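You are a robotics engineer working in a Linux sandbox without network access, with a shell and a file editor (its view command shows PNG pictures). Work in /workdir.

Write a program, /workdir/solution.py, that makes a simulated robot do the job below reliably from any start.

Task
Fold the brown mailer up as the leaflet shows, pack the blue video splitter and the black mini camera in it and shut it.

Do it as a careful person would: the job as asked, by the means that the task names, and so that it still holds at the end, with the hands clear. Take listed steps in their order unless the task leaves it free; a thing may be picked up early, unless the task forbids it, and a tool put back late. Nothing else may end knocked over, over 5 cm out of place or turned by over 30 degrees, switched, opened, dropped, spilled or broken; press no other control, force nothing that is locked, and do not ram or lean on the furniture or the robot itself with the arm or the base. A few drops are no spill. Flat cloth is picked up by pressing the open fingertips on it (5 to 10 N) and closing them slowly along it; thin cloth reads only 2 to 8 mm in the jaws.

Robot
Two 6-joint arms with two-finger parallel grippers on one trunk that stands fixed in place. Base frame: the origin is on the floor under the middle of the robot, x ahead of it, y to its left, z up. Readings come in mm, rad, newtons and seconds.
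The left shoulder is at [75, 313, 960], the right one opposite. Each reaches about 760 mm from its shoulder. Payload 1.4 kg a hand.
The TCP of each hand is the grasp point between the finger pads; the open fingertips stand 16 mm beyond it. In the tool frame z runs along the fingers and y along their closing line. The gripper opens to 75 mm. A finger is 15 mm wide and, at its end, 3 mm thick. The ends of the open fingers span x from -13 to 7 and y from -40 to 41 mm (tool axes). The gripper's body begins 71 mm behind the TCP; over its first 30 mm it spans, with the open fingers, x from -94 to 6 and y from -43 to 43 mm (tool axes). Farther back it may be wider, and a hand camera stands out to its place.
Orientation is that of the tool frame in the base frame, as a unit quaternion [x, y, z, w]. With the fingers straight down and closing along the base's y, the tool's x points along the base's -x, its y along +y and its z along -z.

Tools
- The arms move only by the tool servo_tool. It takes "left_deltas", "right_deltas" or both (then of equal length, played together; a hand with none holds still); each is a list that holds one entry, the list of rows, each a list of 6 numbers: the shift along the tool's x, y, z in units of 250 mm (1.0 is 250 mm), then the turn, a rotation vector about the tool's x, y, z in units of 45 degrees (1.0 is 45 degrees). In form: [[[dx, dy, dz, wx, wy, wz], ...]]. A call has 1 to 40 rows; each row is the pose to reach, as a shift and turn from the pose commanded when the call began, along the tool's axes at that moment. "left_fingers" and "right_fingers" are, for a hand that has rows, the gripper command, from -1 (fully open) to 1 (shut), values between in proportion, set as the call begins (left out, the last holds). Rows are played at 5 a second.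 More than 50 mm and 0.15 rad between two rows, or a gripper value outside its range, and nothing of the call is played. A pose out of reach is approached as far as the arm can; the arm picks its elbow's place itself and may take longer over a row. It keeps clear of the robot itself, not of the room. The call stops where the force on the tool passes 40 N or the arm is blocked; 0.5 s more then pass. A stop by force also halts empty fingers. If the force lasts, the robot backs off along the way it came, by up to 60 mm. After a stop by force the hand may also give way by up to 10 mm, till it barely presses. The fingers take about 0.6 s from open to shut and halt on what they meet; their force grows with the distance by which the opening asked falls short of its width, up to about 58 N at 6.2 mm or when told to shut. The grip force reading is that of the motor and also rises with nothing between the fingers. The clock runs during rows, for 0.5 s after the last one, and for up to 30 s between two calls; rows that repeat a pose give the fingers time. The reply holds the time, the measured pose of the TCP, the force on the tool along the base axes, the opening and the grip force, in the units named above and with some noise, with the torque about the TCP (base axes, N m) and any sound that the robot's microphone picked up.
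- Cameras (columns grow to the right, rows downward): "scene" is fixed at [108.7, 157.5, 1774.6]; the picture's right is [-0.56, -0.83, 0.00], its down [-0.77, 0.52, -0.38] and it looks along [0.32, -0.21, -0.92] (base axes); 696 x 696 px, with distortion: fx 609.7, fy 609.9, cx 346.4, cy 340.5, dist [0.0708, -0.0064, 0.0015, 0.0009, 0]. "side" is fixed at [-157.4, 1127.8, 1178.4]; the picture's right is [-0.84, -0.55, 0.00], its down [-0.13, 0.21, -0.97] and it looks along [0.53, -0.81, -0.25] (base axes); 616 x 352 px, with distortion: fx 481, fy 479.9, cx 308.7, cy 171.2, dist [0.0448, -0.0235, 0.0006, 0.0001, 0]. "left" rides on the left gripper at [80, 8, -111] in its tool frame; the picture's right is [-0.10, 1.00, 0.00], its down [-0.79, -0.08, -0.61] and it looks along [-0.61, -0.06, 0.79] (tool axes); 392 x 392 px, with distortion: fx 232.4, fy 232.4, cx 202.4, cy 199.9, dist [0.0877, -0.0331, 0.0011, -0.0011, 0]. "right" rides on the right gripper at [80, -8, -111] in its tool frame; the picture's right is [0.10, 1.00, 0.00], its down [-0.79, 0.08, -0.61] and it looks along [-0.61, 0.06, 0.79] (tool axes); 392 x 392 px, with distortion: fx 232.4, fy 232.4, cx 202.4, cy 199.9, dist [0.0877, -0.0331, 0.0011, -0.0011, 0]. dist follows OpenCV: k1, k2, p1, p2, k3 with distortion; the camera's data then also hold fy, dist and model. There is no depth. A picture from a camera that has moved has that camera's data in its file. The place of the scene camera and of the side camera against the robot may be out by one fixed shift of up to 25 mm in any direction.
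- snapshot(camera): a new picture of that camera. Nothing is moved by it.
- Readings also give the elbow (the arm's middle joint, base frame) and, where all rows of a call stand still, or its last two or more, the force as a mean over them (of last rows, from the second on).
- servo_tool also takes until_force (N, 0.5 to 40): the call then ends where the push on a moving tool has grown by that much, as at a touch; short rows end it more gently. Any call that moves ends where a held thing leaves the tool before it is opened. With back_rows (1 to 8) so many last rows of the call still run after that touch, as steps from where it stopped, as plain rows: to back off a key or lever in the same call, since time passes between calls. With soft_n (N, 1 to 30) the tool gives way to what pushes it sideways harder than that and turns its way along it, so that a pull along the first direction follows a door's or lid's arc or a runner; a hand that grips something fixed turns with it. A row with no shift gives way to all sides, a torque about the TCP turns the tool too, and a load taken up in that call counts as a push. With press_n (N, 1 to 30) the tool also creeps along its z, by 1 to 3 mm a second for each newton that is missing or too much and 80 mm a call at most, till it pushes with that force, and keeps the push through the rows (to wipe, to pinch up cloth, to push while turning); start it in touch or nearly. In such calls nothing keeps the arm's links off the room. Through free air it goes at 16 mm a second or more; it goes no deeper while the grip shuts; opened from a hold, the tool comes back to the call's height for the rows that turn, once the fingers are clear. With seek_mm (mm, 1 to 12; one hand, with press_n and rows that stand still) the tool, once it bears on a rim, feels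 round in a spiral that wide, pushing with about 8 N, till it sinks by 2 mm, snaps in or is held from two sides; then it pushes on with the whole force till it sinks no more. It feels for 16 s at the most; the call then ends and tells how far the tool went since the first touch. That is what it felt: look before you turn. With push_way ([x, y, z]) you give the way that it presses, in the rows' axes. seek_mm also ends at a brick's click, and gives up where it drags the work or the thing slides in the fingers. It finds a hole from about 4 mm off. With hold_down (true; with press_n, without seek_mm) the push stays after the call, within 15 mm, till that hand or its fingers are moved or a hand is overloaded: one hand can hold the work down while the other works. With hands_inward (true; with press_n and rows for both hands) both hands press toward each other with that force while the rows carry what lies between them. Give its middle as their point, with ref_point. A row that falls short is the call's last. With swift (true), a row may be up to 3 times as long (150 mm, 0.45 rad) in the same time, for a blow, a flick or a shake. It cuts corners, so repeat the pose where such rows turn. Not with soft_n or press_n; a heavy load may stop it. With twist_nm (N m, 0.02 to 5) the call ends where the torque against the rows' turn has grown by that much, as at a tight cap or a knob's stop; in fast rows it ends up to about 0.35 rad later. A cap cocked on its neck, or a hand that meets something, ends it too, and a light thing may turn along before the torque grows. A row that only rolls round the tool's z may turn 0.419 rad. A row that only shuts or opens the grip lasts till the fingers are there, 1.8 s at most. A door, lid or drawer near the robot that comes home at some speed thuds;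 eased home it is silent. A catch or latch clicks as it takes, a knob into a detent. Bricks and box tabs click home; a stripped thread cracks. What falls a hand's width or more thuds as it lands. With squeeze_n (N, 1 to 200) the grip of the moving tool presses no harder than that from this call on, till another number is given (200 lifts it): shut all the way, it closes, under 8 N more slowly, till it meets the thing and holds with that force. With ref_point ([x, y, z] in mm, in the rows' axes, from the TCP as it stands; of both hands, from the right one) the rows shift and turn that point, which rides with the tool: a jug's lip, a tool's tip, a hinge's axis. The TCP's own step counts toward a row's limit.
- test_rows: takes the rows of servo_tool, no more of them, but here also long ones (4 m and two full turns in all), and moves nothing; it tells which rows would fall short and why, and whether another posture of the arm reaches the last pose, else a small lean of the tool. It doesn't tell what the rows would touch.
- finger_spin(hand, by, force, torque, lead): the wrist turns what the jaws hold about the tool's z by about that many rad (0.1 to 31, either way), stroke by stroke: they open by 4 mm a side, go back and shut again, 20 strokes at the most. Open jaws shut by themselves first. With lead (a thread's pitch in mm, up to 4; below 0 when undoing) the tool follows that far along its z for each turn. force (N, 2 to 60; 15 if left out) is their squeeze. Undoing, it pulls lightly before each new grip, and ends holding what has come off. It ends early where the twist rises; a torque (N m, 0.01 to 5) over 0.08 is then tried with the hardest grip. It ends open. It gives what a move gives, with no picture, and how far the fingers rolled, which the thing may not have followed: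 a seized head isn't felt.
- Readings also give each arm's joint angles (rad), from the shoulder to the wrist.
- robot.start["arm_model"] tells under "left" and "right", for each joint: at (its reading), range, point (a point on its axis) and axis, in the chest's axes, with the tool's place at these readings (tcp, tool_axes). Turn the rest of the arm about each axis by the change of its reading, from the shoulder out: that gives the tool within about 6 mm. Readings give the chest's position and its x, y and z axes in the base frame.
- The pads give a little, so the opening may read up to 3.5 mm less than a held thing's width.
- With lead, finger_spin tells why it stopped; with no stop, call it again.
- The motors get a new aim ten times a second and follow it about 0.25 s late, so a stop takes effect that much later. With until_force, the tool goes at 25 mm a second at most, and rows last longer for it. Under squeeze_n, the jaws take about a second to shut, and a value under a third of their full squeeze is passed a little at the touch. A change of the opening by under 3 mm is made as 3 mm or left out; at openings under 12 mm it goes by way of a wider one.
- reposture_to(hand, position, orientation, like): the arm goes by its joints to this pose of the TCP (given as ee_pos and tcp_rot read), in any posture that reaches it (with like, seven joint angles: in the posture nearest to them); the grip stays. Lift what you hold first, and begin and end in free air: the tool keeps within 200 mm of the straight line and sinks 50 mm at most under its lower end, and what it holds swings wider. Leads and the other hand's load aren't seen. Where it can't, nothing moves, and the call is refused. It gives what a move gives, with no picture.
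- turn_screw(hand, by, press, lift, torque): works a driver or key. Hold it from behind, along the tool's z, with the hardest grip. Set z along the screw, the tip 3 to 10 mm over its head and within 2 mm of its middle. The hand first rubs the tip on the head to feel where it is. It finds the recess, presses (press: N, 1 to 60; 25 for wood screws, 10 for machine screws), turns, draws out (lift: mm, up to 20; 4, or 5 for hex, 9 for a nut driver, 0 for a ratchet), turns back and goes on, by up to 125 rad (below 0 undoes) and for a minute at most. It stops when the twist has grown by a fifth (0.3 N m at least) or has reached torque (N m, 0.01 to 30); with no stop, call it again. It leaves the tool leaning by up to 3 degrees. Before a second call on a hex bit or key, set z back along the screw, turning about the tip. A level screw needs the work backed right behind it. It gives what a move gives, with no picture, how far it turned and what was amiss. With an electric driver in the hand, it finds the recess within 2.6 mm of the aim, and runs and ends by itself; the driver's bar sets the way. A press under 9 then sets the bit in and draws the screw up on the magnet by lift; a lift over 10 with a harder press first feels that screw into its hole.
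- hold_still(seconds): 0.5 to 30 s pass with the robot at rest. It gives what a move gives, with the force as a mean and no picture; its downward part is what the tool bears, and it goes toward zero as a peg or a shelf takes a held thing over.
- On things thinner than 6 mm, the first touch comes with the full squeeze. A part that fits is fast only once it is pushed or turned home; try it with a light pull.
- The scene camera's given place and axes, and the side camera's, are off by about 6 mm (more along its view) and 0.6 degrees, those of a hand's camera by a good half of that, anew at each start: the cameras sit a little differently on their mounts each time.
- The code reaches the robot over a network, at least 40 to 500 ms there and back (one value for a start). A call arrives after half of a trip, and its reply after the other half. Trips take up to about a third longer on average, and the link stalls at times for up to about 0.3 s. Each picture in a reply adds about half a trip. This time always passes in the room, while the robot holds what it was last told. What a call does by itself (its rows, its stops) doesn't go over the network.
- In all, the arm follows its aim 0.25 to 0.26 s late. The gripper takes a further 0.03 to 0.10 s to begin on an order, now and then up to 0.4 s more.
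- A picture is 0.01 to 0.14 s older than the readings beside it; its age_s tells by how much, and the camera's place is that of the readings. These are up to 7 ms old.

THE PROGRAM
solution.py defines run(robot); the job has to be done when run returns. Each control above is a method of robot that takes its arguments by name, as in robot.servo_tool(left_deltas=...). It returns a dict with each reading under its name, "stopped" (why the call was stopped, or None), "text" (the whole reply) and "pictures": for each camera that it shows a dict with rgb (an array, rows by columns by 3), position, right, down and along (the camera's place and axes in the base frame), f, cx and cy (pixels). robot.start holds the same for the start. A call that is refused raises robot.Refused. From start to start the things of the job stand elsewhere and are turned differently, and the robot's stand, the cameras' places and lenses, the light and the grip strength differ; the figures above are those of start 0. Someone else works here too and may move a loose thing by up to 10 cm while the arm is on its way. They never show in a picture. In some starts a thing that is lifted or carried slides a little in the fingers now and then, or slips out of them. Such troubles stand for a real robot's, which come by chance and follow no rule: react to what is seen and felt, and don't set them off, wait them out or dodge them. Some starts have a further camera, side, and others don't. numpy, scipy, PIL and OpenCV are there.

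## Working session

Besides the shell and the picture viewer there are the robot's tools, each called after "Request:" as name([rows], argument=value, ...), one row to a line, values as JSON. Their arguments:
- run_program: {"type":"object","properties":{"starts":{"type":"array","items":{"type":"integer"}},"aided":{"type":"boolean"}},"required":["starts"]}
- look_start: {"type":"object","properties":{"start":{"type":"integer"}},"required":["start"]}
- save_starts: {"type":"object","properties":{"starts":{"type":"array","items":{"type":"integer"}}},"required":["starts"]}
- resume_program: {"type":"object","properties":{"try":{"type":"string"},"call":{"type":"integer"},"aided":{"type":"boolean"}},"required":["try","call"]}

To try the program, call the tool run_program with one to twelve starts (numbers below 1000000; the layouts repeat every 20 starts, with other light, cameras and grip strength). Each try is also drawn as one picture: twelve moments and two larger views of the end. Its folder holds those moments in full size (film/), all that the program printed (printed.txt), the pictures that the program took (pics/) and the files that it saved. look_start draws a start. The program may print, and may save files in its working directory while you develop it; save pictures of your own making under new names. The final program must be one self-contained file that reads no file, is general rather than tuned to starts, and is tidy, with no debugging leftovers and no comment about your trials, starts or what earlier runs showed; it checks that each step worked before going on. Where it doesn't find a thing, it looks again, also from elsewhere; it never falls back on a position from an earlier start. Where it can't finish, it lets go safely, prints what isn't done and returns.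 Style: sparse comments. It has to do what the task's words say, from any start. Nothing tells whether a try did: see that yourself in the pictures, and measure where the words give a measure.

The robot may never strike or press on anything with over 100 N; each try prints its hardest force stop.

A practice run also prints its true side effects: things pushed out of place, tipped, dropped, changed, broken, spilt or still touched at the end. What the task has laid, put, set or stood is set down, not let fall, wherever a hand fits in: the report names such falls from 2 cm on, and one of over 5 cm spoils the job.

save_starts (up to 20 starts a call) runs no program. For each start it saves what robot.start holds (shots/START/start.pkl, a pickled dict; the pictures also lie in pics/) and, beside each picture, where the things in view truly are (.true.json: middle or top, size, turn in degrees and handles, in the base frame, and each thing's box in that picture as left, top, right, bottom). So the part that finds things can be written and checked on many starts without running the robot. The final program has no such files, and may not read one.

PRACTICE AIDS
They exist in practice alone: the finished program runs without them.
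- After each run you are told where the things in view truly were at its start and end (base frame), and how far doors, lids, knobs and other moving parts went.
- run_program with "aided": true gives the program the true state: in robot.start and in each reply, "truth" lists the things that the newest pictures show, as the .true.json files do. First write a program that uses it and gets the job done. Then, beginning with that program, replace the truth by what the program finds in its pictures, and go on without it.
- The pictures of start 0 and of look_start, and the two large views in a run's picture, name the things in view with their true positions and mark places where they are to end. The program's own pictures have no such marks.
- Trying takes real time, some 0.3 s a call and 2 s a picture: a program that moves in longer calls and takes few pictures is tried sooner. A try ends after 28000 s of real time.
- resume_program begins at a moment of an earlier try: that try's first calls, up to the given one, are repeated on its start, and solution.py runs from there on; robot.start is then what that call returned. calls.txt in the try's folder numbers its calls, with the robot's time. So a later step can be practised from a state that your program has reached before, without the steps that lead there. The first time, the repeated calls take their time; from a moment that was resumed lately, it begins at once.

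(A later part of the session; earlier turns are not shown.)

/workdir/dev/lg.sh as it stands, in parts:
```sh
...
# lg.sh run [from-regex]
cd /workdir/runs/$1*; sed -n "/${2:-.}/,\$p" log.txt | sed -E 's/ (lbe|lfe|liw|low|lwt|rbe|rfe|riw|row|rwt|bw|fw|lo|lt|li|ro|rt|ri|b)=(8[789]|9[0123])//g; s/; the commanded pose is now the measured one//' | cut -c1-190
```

Request:
run_program(starts=[0,4,11,1], aided=true)

```text
start 0: the program ran to its end; ended at 70 s after 38 calls; force stops 0; side effects: post box is still touched; picture: runs/029_start0/film.png
truly, at the start (base frame, mm): brown mailer middle [388.0, 78.0, 741.0], turned -107.0 degrees; blue video splitter middle [634.0, -148.0, 750.0], turned 117.0 degrees; brown mailer inside top [392.0, 77.0, 743.0], turned -107.0 degrees; black mini camera middle [640.0, 245.0, 751.0], turned -14.0 degrees; folded work shorts middle [408.0, 578.0, 764.0], turned -89.0 degrees; folded work shorts middle [402.0, 569.0, 748.0], turned -91.0 degrees; top tool cabinet drawer middle [551.0, -600.0, 872.0], slid to 0.0 (shut 0.0, open 375.0); second tool cabinet drawer middle [551.0, -600.0, 779.0], slid to 0.0 (shut 0.0, open 375.0); brown mailer left front ear middle [337.0, 230.0, 741.0], turned to -0.0 degrees (shut 90.0, open 0.0); brown mailer left inner wall middle [450.0, 286.0, 741.0], turned to 0.0 degrees (shut 90.0, open 0.0); brown mailer right inner wall middle [326.0, -129.0, 741.0], turned to 0.0 degrees (shut 90.0, open 0.0); brown mailer left wall top middle [439.0, 251.0, 741.0], turned to 0.0 degrees (shut 90.0, open 0.0); brown mailer left outer wall middle [428.0, 215.0, 741.0], turned to -0.0 degrees (shut 90.0, open 0.0); brown mailer right wall top middle [337.0, -94.0, 741.0],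 turned to 0.0 degrees (shut 90.0, open 0.0); third tool cabinet drawer middle [551.0, -600.0, 685.0], slid to 0.0 (shut 0.0, open 375.0)
truly, at the end (base frame, mm): brown mailer middle [388.0, 79.0, 741.0], turned -106.0 degrees; blue video splitter middle [634.0, -148.0, 750.0], turned 117.0 degrees; brown mailer inside top [392.0, 77.0, 743.0], turned -106.0 degrees; black mini camera middle [640.0, 245.0, 751.0], turned -14.0 degrees; brown mailer right back ear middle [448.0, -43.0, 767.0], turned to 102.4 degrees (shut 90.0, open 0.0); brown mailer left outer wall middle [428.0, 215.0, 742.0], turned to 0.1 degrees (shut 90.0, open 0.0); brown mailer left back ear middle [513.0, 179.0, 742.0], turned to 0.0 degrees (shut 90.0, open 0.0); brown mailer back wall middle [477.0, 52.0, 741.0], turned to 0.0 degrees (shut 90.0, open 0.0); brown mailer left wall top middle [439.0, 251.0, 742.0], turned to -0.0 degrees (shut 90.0, open 0.0); brown mailer right outer wall middle [348.0, -58.0, 742.0], turned to 0.0 degrees (shut 90.0, open 0.0); brown mailer right wall top middle [337.0, -94.0, 742.0], turned to -0.0 degrees (shut 90.0, open 0.0); brown mailer right lid wing middle [531.0, -91.0, 742.0], turned to 0.0 degrees (shut 90.0, open 0.0); brown mailer left front ear middle [337.0, 230.0, 742.0], turned to 0.0 degrees (shut 90.0, open 0.0); brown mailer front wall middle [299.0, 105.0, 742.0], turned to 0.0 degrees (shut 90.0, open 0.0); brown mailer right inner wall middle [327.0, -129.0, 742.0], turned to -0.0 degrees (shut 90.0, open 0.0); brown mailer left inner wall middle [449.0, 286.0, 742.0], turned to -0.0 degrees (shut 90.0, open 0.0)
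truly, parts that move: top tool cabinet drawer slides from 0 (shut) to 375 (open) mm: 0 at the start, 0 to 0 on the way, 0 at the end; second tool cabinet drawer slides from 0 (shut) to 375 (open) mm: 0 at the start, 0 to 0 on the way, 0 at the end; brown mailer left front ear turns from 90 (shut) to 0 (open) degrees: -0 at the start, -0 to -0 on the way, 0 at the end; brown mailer left inner wall turns from 90 (shut) to 0 (open) degrees: 0 at the start, 0 to 0 on the way, -0 at the end; brown mailer right inner wall turns from 90 (shut) to 0 (open) degrees: 0 at the start, 0 to 0 on the way, -0 at the end; brown mailer left wall top turns from 90 (shut) to 0 (open) degrees: 0 at the start, 0 to 0 on the way, -0 at the end; brown mailer left outer wall turns from 90 (shut) to 0 (open) degrees: -0 at the start, -0 to 0.1 on the way, 0.1 at the end; brown mailer right wall top turns from 90 (shut) to 0 (open) degrees: 0 at the start, 0 to 0 on the way, -0 at the end
FAILED earR Failed('earR')

start 4: the program ran to its end; ended at 130 s after 77 calls; force stops 1, the hardest at 40 N; side effects: post box is still touched; picture: runs/029_start4/film.png
truly, at the start (base frame, mm): brown mailer middle [441.0, 12.0, 741.0], turned -61.0 degrees; blue video splitter middle [674.0, -166.0, 750.0], turned 27.0 degrees; brown mailer inside top [444.0, 14.0, 743.0], turned -61.0 degrees; black mini camera middle [668.0, 292.0, 751.0], turned 23.0 degrees; brown mailer front wall middle [360.0, -34.0, 741.0], turned to 0.0 degrees (shut 90.0, open 0.0); brown mailer right front ear middle [425.0, -148.0, 741.0], turned to -0.0 degrees (shut 90.0, open 0.0); folded work shorts middle [458.0, 528.0, 764.0], turned -89.0 degrees; folded work shorts middle [452.0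, 519.0, 748.0], turned -91.0 degrees; brown mailer right outer wall middle [511.0, -113.0, 741.0], turned to -0.0 degrees (shut 90.0, open 0.0); brown mailer left front ear middle [296.0, 81.0, 741.0], turned to -0.0 degrees (shut 90.0, open 0.0); brown mailer right wall top middle [529.0, -145.0, 741.0], turned to 0.0 degrees (shut 90.0, open 0.0); brown mailer right inner wall middle [547.0, -177.0, 741.0], turned to 0.0 degrees (shut 90.0, open 0.0); brown mailer left inner wall middle [334.0, 200.0, 741.0], turned to 0.0 degrees (shut 90.0, open 0.0); brown mailer left outer wall middle [371.0, 136.0, 741.0], turned to -0.0 degrees (shut 90.0, open 0.0); brown mailer back wall middle [522.0, 57.0, 741.0], turned to -0.0 degrees (shut 90.0, open 0.0); brown mailer right back ear middle [585.0, -58.0, 741.0], turned to 0.0 degrees (shut 90.0, open 0.0)
truly, at the end (base frame, mm): brown mailer middle [399.0, 61.0, 741.0], turned -90.0 degrees; blue video splitter middle [674.0, -166.0, 750.0], turned 27.0 degrees; brown mailer inside top [403.0, 61.0, 743.0], turned -90.0 degrees; black mini camera middle [668.0, 292.0, 751.0], turned 23.0 degrees; brown mailer right back ear middle [463.0, -43.0, 783.0], turned to 91.4 degrees (shut 90.0, open 0.0); brown mailer front wall middle [310.0, 60.0, 757.0], turned to 26.7 degrees (shut 90.0, open 0.0); brown mailer back wall middle [482.0, 61.0, 766.0], turned to 45.5 degrees (shut 90.0, open 0.0); brown mailer left front ear middle [310.0, 191.0, 756.0], turned to 0.2 degrees (shut 90.0, open 0.0); brown mailer right outer wall middle [400.0, -82.0, 742.0], turned to 0.2 degrees (shut 90.0, open 0.0); brown mailer right wall top middle [400.0, -119.0, 742.0], turned to -0.0 degrees (shut 90.0, open 0.0); brown mailer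 right front ear middle [312.0, -71.0, 756.0], turned to 0.1 degrees (shut 90.0, open 0.0); brown mailer lid middle [547.0, 62.0, 830.0], turned to -0.9 degrees (shut 90.0, open 0.0); brown mailer right lid wing middle [548.0, -61.0, 830.0], turned to -1.4 degrees (shut 90.0, open 0.0); brown mailer left outer wall middle [398.0, 203.0, 742.0], turned to 0.0 degrees (shut 90.0, open 0.0); brown mailer right inner wall middle [400.0, -156.0, 742.0], turned to -0.0 degrees (shut 90.0, open 0.0); brown mailer left back ear middle [461.0, 167.0, 783.0], turned to 88.9 degrees (shut 90.0, open 0.0)
truly, parts that move: brown mailer front wall turns from 90 (shut) to 0 (open) degrees: 0 at the start, 0 to 57.7 on the way, 26.7 at the end; brown mailer right front ear turns from 90 (shut) to 0 (open) degrees: -0 at the start, -0 to 0.1 on the way, 0.1 at the end; brown mailer right outer wall turns from 90 (shut) to 0 (open) degrees: -0 at the start, -0 to 0.7 on the way, 0.2 at the end; brown mailer left front ear turns from 90 (shut) to 0 (open) degrees: -0 at the start, -0 to 0.2 on the way, 0.2 at the end; brown mailer right wall top turns from 90 (shut) to 0 (open) degrees: 0 at the start, 0 to 0 on the way, -0 at the end; brown mailer right inner wall turns from 90 (shut) to 0 (open) degrees: 0 at the start, 0 to 0 on the way, -0 at the end; brown mailer left inner wall turns from 90 (shut) to 0 (open) degrees: 0 at the start, 0 to 0 on the way, -0 at the end; brown mailer left outer wall turns from 90 (shut) to 0 (open) degrees: -0 at the start, -0 to 1 on the way, 0 at the end
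FAILED front Upset()

start 11: the program ran to its end; ended at 64 s after 38 calls; force stops 0; side effects: post box is still touched; picture: runs/029_start11/film.png
truly, at the start (base frame, mm): brown mailer middle [290.0, -87.0, 741.0], turned -80.0 degrees; blue video splitter middle [498.0, -282.0, 750.0], turned -8.0 degrees; brown mailer inside top [294.0, -86.0, 743.0], turned -80.0 degrees; black mini camera middle [403.0, 159.0, 751.0], turned 109.0 degrees; folded work shorts middle [358.0, 428.0, 764.0], turned -89.0 degrees; folded work shorts middle [352.0, 419.0, 748.0], turned -91.0 degrees; brown mailer right outer wall middle [316.0, -227.0, 741.0], turned to -0.0 degrees (shut 90.0, open 0.0); brown mailer right wall top middle [323.0, -264.0, 741.0], turned to 0.0 degrees (shut 90.0, open 0.0); brown mailer right inner wall middle [329.0, -300.0, 741.0], turned to 0.0 degrees (shut 90.0, open 0.0); brown mailer right front ear middle [224.0, -233.0, 741.0], turned to -0.0 degrees (shut 90.0, open 0.0); brown mailer right back ear middle [404.0, -199.0, 741.0], turned to 0.0 degrees (shut 90.0, open 0.0); brown mailer front wall middle [199.0, -104.0, 741.0], turned to 0.0 degrees (shut 90.0, open 0.0); brown mailer back wall middle [382.0, -70.0, 741.0], turned to -0.0 degrees (shut 90.0, open 0.0); brown mailer right lid wing middle [494.0, -174.0, 741.0], turned to 0.0 degrees (shut 90.0, open 0.0); brown mailer lid middle [471.0, -53.0, 741.0], turned to -0.0 degrees (shut 90.0, open 0.0); brown mailer left inner wall middle [251.0, 126.0, 741.0], turned to 0.0 degrees (shut 90.0, open 0.0)
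truly, at the end (base frame, mm): brown mailer middle [290.0, -86.0, 741.0], turned -79.0 degrees; blue video splitter middle [498.0, -282.0, 750.0], turned -8.0 degrees; brown mailer inside top [294.0, -86.0, 743.0], turned -79.0 degrees; black mini camera middle [403.0, 159.0, 751.0], turned 109.0 degrees; brown mailer right back ear middle [398.0, -167.0, 767.0], turned to 102.2 degrees (shut 90.0, open 0.0); brown mailer left back ear middle [356.0, 59.0, 742.0], turned to 0.0 degrees (shut 90.0, open 0.0); brown mailer left outer wall middle [264.0, 54.0, 742.0], turned to 0.1 degrees (shut 90.0, open 0.0); brown mailer back wall middle [381.0, -69.0, 741.0], turned to 0.0 degrees (shut 90.0, open 0.0); brown mailer left wall top middle [257.0, 90.0, 742.0], turned to -0.0 degrees (shut 90.0, open 0.0); brown mailer right outer wall middle [316.0, -227.0, 742.0], turned to 0.0 degrees (shut 90.0, open 0.0); brown mailer right wall top middle [323.0, -263.0, 742.0], turned to -0.0 degrees (shut 90.0, open 0.0); brown mailer right lid wing middle [494.0, -173.0, 742.0], turned to 0.0 degrees (shut 90.0, open 0.0); brown mailer left front ear middle [176.0, 26.0, 742.0], turned to 0.0 degrees (shut 90.0, open 0.0); brown mailer front wall middle [199.0, -103.0, 742.0], turned to 0.0 degrees (shut 90.0, open 0.0); brown mailer right inner wall middle [329.0, -299.0, 742.0], turned to -0.0 degrees (shut 90.0, open 0.0); brown mailer left inner wall middle [250.0, 127.0, 742.0], turned to -0.0 degrees (shut 90.0, open 0.0)
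truly, parts that move: brown mailer right outer wall turns from 90 (shut) to 0 (open) degrees: -0 at the start, -0 to -0 on the way, 0 at the end; brown mailer right wall top turns from 90 (shut) to 0 (open) degrees: 0 at the start, 0 to 0 on the way, -0 at the end; brown mailer right inner wall turns from 90 (shut) to 0 (open) degrees: 0 at the start, 0 to 0 on the way, -0 at the end; brown mailer right front ear turns from 90 (shut) to 0 (open) degrees: -0 at the start, -0 to -0 on the way, -0 at the end; brown mailer right back ear turns from 90 (shut) to 0 (open) degrees: 0 at the start, 0 to 172 on the way, 102.2 at the end; brown mailer front wall turns from 90 (shut) to 0 (open) degrees: 0 at the start, 0 to 0 on the way, 0 at the end; brown mailer back wall turns from 90 (shut) to 0 (open) degrees: -0 at the start, -0 to -0 on the way, 0 at the end; brown mailer right lid wing turns from 90 (shut) to 0 (open) degrees: 0 at the start, 0 to 0 on the way, 0 at the end
FAILED earR Failed('earR')

start 1: the program ran to its end; ended at 55 s after 38 calls; force stops 0; side effects: post box is still touched; picture: runs/029_start1/film.png
truly, at the start (base frame, mm): brown mailer middle [391.0, 34.0, 741.0], turned -120.0 degrees; blue video splitter middle [596.0, -238.0, 750.0], turned -26.0 degrees; brown mailer inside top [394.0, 32.0, 743.0], turned -120.0 degrees; black mini camera middle [642.0, 243.0, 751.0], turned -34.0 degrees; brown mailer left front ear middle [376.0, 194.0, 741.0], turned to -0.0 degrees (shut 90.0, open 0.0); brown mailer front wall middle [310.0, 80.0, 741.0], turned to 0.0 degrees (shut 90.0, open 0.0); brown mailer left outer wall middle [461.0, 158.0, 741.0], turned to 0.0 degrees (shut 90.0, open 0.0); brown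 mailer left wall top middle [480.0, 190.0, 741.0], turned to -0.0 degrees (shut 90.0, open 0.0); brown mailer left inner wall middle [498.0, 222.0, 741.0], turned to -0.0 degrees (shut 90.0, open 0.0); brown mailer left back ear middle [535.0, 103.0, 741.0], turned to 0.0 degrees (shut 90.0, open 0.0); brown mailer back wall middle [471.0, -12.0, 741.0], turned to 0.0 degrees (shut 90.0, open 0.0); brown mailer right front ear middle [246.0, -34.0, 742.0], turned to -0.0 degrees (shut 90.0, open 0.0); brown mailer right outer wall middle [320.0, -90.0, 741.0], turned to -0.0 degrees (shut 90.0, open 0.0); folded work shorts middle [408.0, 478.0, 764.0], turned -89.0 degrees; folded work shorts middle [402.0, 469.0, 748.0], turned -91.0 degrees; brown mailer left lid wing middle [612.0, 49.0, 742.0], turned to 0.0 degrees (shut 90.0, open 0.0)
truly, at the end (base frame, mm): brown mailer middle [391.0, 34.0, 741.0], turned -120.0 degrees; blue video splitter middle [596.0, -238.0, 750.0], turned -26.0 degrees; brown mailer inside top [394.0, 32.0, 743.0], turned -120.0 degrees; black mini camera middle [642.0, 243.0, 751.0], turned -34.0 degrees; brown mailer right back ear middle [421.0, -98.0, 767.0], turned to 101.6 degrees (shut 90.0, open 0.0); brown mailer left outer wall middle [461.0, 158.0, 741.0], turned to 0.0 degrees (shut 90.0, open 0.0); brown mailer back wall middle [472.0, -12.0, 741.0], turned to 0.0 degrees (shut 90.0, open 0.0); brown mailer left back ear middle [535.0, 103.0, 742.0], turned to 0.0 degrees (shut 90.0, open 0.0); brown mailer left wall top middle [480.0, 191.0, 742.0], turned to -0.0 degrees (shut 90.0, open 0.0); brown mailer right outer wall middle [320.0, -89.0, 742.0], turned to 0.0 degrees (shut 90.0, open 0.0); brown mailer right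 wall top middle [302.0, -122.0, 742.0], turned to -0.0 degrees (shut 90.0, open 0.0); brown mailer right lid wing middle [491.0, -164.0, 742.0], turned to 0.0 degrees (shut 90.0, open 0.0); brown mailer left front ear middle [376.0, 194.0, 742.0], turned to 0.0 degrees (shut 90.0, open 0.0); brown mailer front wall middle [310.0, 80.0, 742.0], turned to -0.0 degrees (shut 90.0, open 0.0); brown mailer right inner wall middle [283.0, -154.0, 742.0], turned to -0.0 degrees (shut 90.0, open 0.0); brown mailer left inner wall middle [498.0, 222.0, 742.0], turned to -0.0 degrees (shut 90.0, open 0.0)
truly, parts that move: brown mailer left front ear turns from 90 (shut) to 0 (open) degrees: -0 at the start, -0 to -0 on the way, 0 at the end; brown mailer front wall turns from 90 (shut) to 0 (open) degrees: 0 at the start, 0 to 0 on the way, -0 at the end; brown mailer left outer wall turns from 90 (shut) to 0 (open) degrees: 0 at the start, 0 to 0 on the way, 0 at the end; brown mailer left wall top turns from 90 (shut) to 0 (open) degrees: -0 at the start, -0 to -0 on the way, -0 at the end; brown mailer left inner wall turns from 90 (shut) to 0 (open) degrees: -0 at the start, -0 to -0 on the way, -0 at the end; brown mailer left back ear turns from 90 (shut) to 0 (open) degrees: 0 at the start, 0 to 0 on the way, 0 at the end; brown mailer back wall turns from 90 (shut) to 0 (open) degrees: 0 at the start, 0 to 0 on the way, 0 at the end; brown mailer right front ear turns from 90 (shut) to 0 (open) degrees: -0 at the start, -0 to -0 on the way, -0 at the end
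FAILED earR Failed('earR')
```

```bash
cd /workdir/runs; ls -d 0[23]*; for d in 029* 030* 031* 032*; do echo "--- $d"; grep -E "^==|FAILED|UPSET|MEASURE|TEXT|BAD|EDGE|GRIP|SPOT" $d/log.txt | sed -E 's/ wall [0-9]+//; s/; the commanded pose is now the measured one//' | cut -c1-150; done
```

```text
020_start13
021_start13
022_start13
023_start13
024_start13
025_start13
026_start13
027_start13
028_start13
029_start0
029_start1
029_start11
029_start4
--- 029_start0
== survey call 0
  EDGE -214.0 -208
== earR call 11
  MEASURE right right back ear 20 true 22 lead 8.1
  MEASURE right right back ear 47 true 93 lead 0.0
  MEASURE right right back ear 99 true 93 lead 1.8
  MEASURE right right back ear 50 true 98 lead 1.4
  MEASURE right right back ear 48 true 98 lead 3.8
  MEASURE right right back ear 50 true 101 lead 1.3
  MEASURE right right back ear 51 true 101 lead 4.7
  MEASURE right right back ear 50 true 102 lead 1.1
FAILED Failed('earR')
== end call 38
--- 029_start1
== survey call 0
  EDGE -331.0 -308
== earR call 11
  MEASURE right right back ear 20 true 22 lead 13.2
  MEASURE right right back ear 50 true 92 lead 1.8
  MEASURE right right back ear 96 true 92 lead 2.4
  MEASURE right right back ear 51 true 97 lead 3.8
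  MEASURE right right back ear 57 true 97 lead 0.3
  MEASURE right right back ear 53 true 100 lead 1.4
  MEASURE right right back ear 57 true 100 lead 1.4
  MEASURE right right back ear 53 true 102 lead 0.3
FAILED Failed('earR')
== end call 38
--- 029_start11
== survey call 0
  EDGE -373.0 -358
== earR call 11
  MEASURE right right back ear 25 true 27 lead 8.2
  MEASURE right right back ear 50 true 93 lead 0.3
  MEASURE right right back ear 96 true 93 lead 0.9
  MEASURE right right back ear 50 true 98 lead 2.3
  MEASURE right right back ear 50 true 98 lead 0.6
  MEASURE right right back ear 53 true 101 lead 2.2
  MEASURE right right back ear 54 true 101 lead 2.8
  MEASURE right right back ear 50 true 102 lead 1.9
FAILED Failed('earR')
== end call 38
--- 029_start4
== survey call 0
  EDGE -274.0 -258
== earR call 11
  MEASURE right right back ear 19 true 18 lead 6.7
  MEASURE right right back ear 96 true 94 lead 9.5
== earL call 23
  MEASURE left left back ear 18 true 19 lead 12.4
  MEASURE left left back ear 94 true 92 lead 5.3
== square call 35
  MEASURE left back 45 true 46 lead 4.0
== front call 69
  MEASURE left front 16 true 16 lead 15.4
  MEASURE left front 27 true 26 lead 6.6
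   TEXT ['stopped in row 7 (right hand): the force on the tool passed its limit at 40 N (the readings are from after the stop); the commanded pose is 
  UPSET ('left',)
   TEXT ['stopped in row 6 (right hand): the arm was blocked (hand on something outside)']
FAILED Upset()
== end call 77
--- 030*
--- 031*
--- 032*grep: 030*/log.txt: No such file or directory
grep: 031*/log.txt: No such file or directory
grep: 032*/log.txt: No such file or directory
```

```bash
cd /workdir/dev && wc -l *.py && cat mk.sh && cat p0_head.py p1_arm.py
```

```text
    12 a.py
    68 base0.py
    91 dbg.py
    55 dry.py
    20 e1.py
    20 e2.py
    27 e3.py
    21 e4.py
    24 e5.py
    30 e6.py
    52 e7.py
    20 kin.py
    33 lib.py
     9 m1.py
    67 m2.py
    21 m3.py
    45 m4.py
    18 m5.py
    62 m6.py
    37 m7.py
    41 m8.py
    13 mont.py
    50 p0_head.py
   183 p1_arm.py
   297 p2_eye.py
   149 p3_base.py
   173 p3_job.py
   173 p3_old.py
   258 p4_fold.py
   195 p5_pack.py
   108 p6_lid.py
    15 t1.py
    17 t10.py
    16 t11.py
     6 t12.py
    15 t2.py
    46 t3.py
    28 t4.py
    24 t5.py
    11 t6.py
    16 t7.py
    10 t8.py
    18 t9.py
    28 vt.py
    32 x0.py
  2654 total
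#!/bin/sh
# mk.sh [run stage]
cd /workdir/dev; sh build.sh p4_fold.py p5_pack.py p6_lid.py dbg.py m8.py
if [ -n "$1" ]; then d=$(basename $(ls -d ../runs/$1*)); sed -i "s/^RESUME=None/RESUME=('$d','$2')/" ../solution.py; grep "^== $2 " ../runs/$d/log.txt; echo $d; fi
import re
from collections import namedtuple

import cv2
import numpy as np
from scipy.optimize import least_squares, minimize
from scipy.spatial.transform import Rotation as Rot

HANDS = ('left', 'right')
SIGN = {'left': 1, 'right': -1}
DOWN = np.diag([-1., 1, -1])
TIP = np.array([0., 0, 16])
TABLE = 740.


class Failed(Exception):
    """The job cannot be finished."""


class Upset(Exception):
    """A step has to begin anew."""


def vec(*a):
    return np.array(a, float)


def ex(w):
    return Rot.from_rotvec(w).as_matrix()


def rv(R):
    return Rot.from_matrix(R).as_rotvec()


def rx(a):
    c, s = np.cos(np.radians(a)), np.sin(np.radians(a))
    return np.array([[1, 0, 0], [0, c, -s], [0, s, c]])


def ry(a):
    c, s = np.cos(np.radians(a)), np.sin(np.radians(a))
    return np.array([[c, 0, s], [0, 1, 0], [-s, 0, c]])


def rz(a):
    c, s = np.cos(np.radians(a)), np.sin(np.radians(a))
    return np.array([[c, -s, 0], [s, c, 0], [0, 0, 1]])


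# ---------------------------------------------------------------- arms

LOW = vec(-2.583, -1.536, 0.035, -1.536, 0.035, -2.059)
HIGH = vec(3.019, 2.059, 3.054, 1.536, 3.107, 2.059)
STIFF = vec(80, 80, 80, 10, 10, 10) * 1000           # N mm per rad
DEAD = np.radians([.25, .72, .48, .4, .3, .33])      # joint friction, as an angle
WRIST = vec(-44, 0, -166.3)


def fk(hand, q):
    """Fingertip, orientation, joint points and joint axes."""
    s, d = SIGN[hand], np.degrees(q)
    foot = vec(60, 300 * s, 960)
    R = rz(-s * d[0])
    across, shoulder = R[:, 1], foot + R @ (20, 0, 0)
    R = R @ ry(d[1])
    elbow = shoulder + R @ (0, 0, 264)
    R = R @ ry(d[2] - 90)
    knuckle = elbow + R @ (245, 0, 60)
    R = R @ ry(d[3] - 90)
    wrist, fifth = knuckle + R @ (0, 0, -74), s * R[:, 0]
    R = R @ rx(s * (d[4] - 90)) @ rz(s * d[5])
    axes = np.array([(0, 0, -s), across, across, across, fifth, s * R[:, 2]])
    R = R @ DOWN
    return wrist + R @ (TIP - WRIST), R, np.array([foot, shoulder, elbow, knuckle, wrist, wrist]), axes


def ik(hand, tip, R):
    """Joint angles and how far they stay from their ends (rad)."""
    s = SIGN[hand]
    w = tip + R @ (WRIST - TIP) - (60, 300 * s, 960)
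    azimuth = np.arctan2(w[1], w[0])
    M = rz(-np.degrees(azimuth)) @ R @ DOWN
    pitch, yaw, roll = np.arctan2(M[0, 2], M[2, 2]), -np.arcsin(np.clip(M[1, 2], -1, 1)), np.arctan2(M[1, 0], M[1, 1])
    x, z = np.hypot(w[0], w[1]) - 20 + 74 * np.sin(pitch), w[2] + 74 * np.cos(pitch)
    fore = np.hypot(245, 60)
    c = (x * x + z * z - 264 ** 2 - fore ** 2) / (2 * 264 * fore)
    bend = np.arccos(np.clip(c, -1, 1))
    q2 = np.arctan2(x, z) - np.arctan2(fore * np.sin(bend), 264 + fore * np.cos(bend))
    q3 = bend + np.arctan2(60, 245)
    q = vec(-s * azimuth, q2, q3, pitch + np.pi - q2 - q3, np.pi / 2 + s * yaw, s * roll)
    return q, min((q - LOW).min(), (HIGH - q).min(), (1 - c) * 5)


def jacobian(hand, q):
    tip, _, points, axes = fk(hand, q)
    return np.c_[np.cross(axes, tip - points), axes].T


def between(a, b, share):
    return a[0] + (b[0] - a[0]) * share, a[1] @ ex(rv(a[1].T @ b[1]) * share)


class Arm:
    """One arm: turns wanted fingertip poses and pushes into commands for its soft joints."""

    def __init__(self, hand, reply):
        self.hand, self.offset, self.slack = hand, np.zeros(6), np.zeros(3)
        self.read(reply)
        self.halt()
        self.lose(0, 0)

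    def pose(self, q):
        tip, R = fk(self.hand, q + self.offset)[:2]
        return tip + self.slack, R

    def read(self, reply):
        R = Rot.from_quat(reply[self.hand + '_tcp_rot']).as_matrix()
        self.q = ik(self.hand, np.array(reply[self.hand + '_ee_pos']) + R @ TIP, R)[0]
        self.tip, self.R = self.pose(self.q)
        self.force = np.array(reply[self.hand + '_ft_force'], float)
        self.width = reply[self.hand + '_gripper_width']

    def halt(self):
        self.aim, self.q_aim, self.drag = (self.tip, self.R, np.zeros(6)), self.q, np.zeros(6)

    def lever(self):
        """How a shift and turn of the base frame moves the tool."""
        return np.block([[np.eye(3), np.cross(np.eye(3), self.tip).T], [np.zeros((3, 3)), np.eye(3)]])

    def lose(self, shift, turn):
        """The command has jumped to about the measured pose."""
        back = np.linalg.inv(self.lever())
        self.sent, self.doubt = fk(self.hand, self.q)[:2], back @ np.diag(np.repeat((shift, turn), 3) ** 2) @ back.T

    def anchor(self):
        """Hanging free, the arm shows where its command truly is."""
        if self.doubt.any() and not self.aim[2].any():
            (p, R), (p0, R0), H = fk(self.hand, self.q)[:2], fk(self.hand, self.q_aim)[:2], self.lever()
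            gain = self.doubt @ H.T @ np.linalg.inv(H @ self.doubt @ H.T + np.diag(np.repeat((2.2, .008), 3) ** 2))
            shift, turn = np.split(gain @ np.r_[p - p0, rv(R @ R0.T)], 2)
            self.doubt = self.doubt - gain @ H @ self.doubt
            self.sent = ex(turn) @ (self.sent[0] - p) + p + shift + np.cross(turn, p), ex(turn) @ self.sent[1]

    def correct(self, error):
        self.offset, self.slack = np.radians(error[:6]), error[6:9].copy()
        self.tip, self.R = self.pose(self.q)
        self.aim = (*self.pose(self.q_aim), self.aim[2])

    def plan(self, way, step, turn):
        """Wanted (tip, R, push) for every row."""
        rows, (p0, R0, f0) = [], self.aim
        for p, R, f, *own in way:
            w, f = rv(R0.T @ R), np.r_[f, 0, 0, 0][:6]
            n = max(np.linalg.norm(p - p0) / (own[0] if own else step), np.linalg.norm(w) / turn,
                    np.linalg.norm((f - f0)[:3]) / 5, 1)
            n = int(np.ceil(n - 1e-3))
            rows += [(p0 + (p - p0) * k / n, R0 @ ex(w * k / n), f0 + (f - f0) * k / n) for k in range(1, n + 1)]
            p0, R0, f0 = p, R, f
        return rows

    def command(self, row):
        q = ik(self.hand, row[0] - self.slack, row[1])[0] - self.offset
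        self.drag = np.clip(self.drag + (q - self.q_aim) / np.radians(.15), -1, 1)
        self.aim, self.q_aim = row, q
        q = q + DEAD * self.drag + jacobian(self.hand, q).T @ row[2] / STIFF
        return fk(self.hand, np.clip(q, LOW + .02, HIGH - .02))[:2]

    def delta(self, pose, since):
        (p, R), (p0, R0) = pose, since
        return np.r_[R0.T @ (p - R @ TIP - p0 + R0 @ TIP) / 250, rv(R0.T @ R) / (np.pi / 4)]


class Body:
    def __init__(self, robot):
        self.robot, self.reply = robot, robot.start
        self.arm = {h: Arm(h, robot.start) for h in HANDS}
        self.clicks, self.slackened = 0, []

    def take(self, reply):
        self.reply = reply
        for arm in self.arm.values():
            arm.read(reply)

    def move(self, ways, jaws=None, step=42, turn=.12, rest=0, **options):
        """Plays ways of (tip, R, push) for one hand or both."""
        ways = dict(ways)
        for h in [*(jaws or {}), *self.slackened]:
            ways.setdefault(h, [self.arm[h].aim])
        rows, self.slackened = {h: self.arm[h].plan(way, step, turn) for h, way in ways.items()}, []
        played, last = [], {h: self.arm[h].sent for h in rows}
        for k in range(max(map(len, rows.values())) + rest):
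            now = {h: self.arm[h].command(r[min(k, len(r) - 1)]) for h, r in rows.items()}
            d = np.array([self.arm[h].delta(now[h], last[h]) for h in now])
            n = int(max(np.linalg.norm(d[:, :3], axis=1).max() / .19, np.linalg.norm(d[:, 3:], axis=1).max() / .18)) + 1
            played += [(k, {h: between(last[h], now[h], j / n) for h in now}) for j in range(1, n + 1)]
            last = now
        for first in range(0, len(played), 40):
            part, args = played[first:first + 40], dict(options)
            for h in rows:
                arm = self.arm[h]
                args[h + '_deltas'] = [[arm.delta(row[h], arm.sent).tolist() for _, row in part]]
                if jaws and h in jaws:
                    args[h + '_fingers'] = float(np.clip(1 - jaws[h] / 37.5, -1, 1))
                arm.sent = part[-1][1][h]
            self.take(self.robot.servo_tool(**args))
            text = self.reply['text']
            self.clicks += text.count('click')
            if self.reply['stopped']:
                self.slackened = [h for h in HANDS if h not in rows]
                for h, arm in self.arm.items():
                    arm.lose(4, .015)
                    if h in rows:
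                        arm.halt()
                row = re.search(r'stopped in row (\d+).*left the tool', text)
                if not row:
                    raise Upset
                k = part[min(int(row[1]), len(part)) - 1][0]
                return self.move({h: r[min(k, len(r) - 1):] for h, r in rows.items()}, jaws, step, turn, rest, **options)
            for h in rows:
                if h + ' hand out of reach' in text:
                    sent = self.arm[h].sent
                    self.arm[h].lose(8, .04)
                    if np.linalg.norm(self.arm[h].sent[0] - sent[0]) < 25:
                        self.arm[h].sent = sent

    def wait(self, seconds):
        self.take(self.robot.hold_still(seconds=seconds))

    def look(self, camera):
        return self.robot.snapshot(camera=camera)['pictures'][camera]
```

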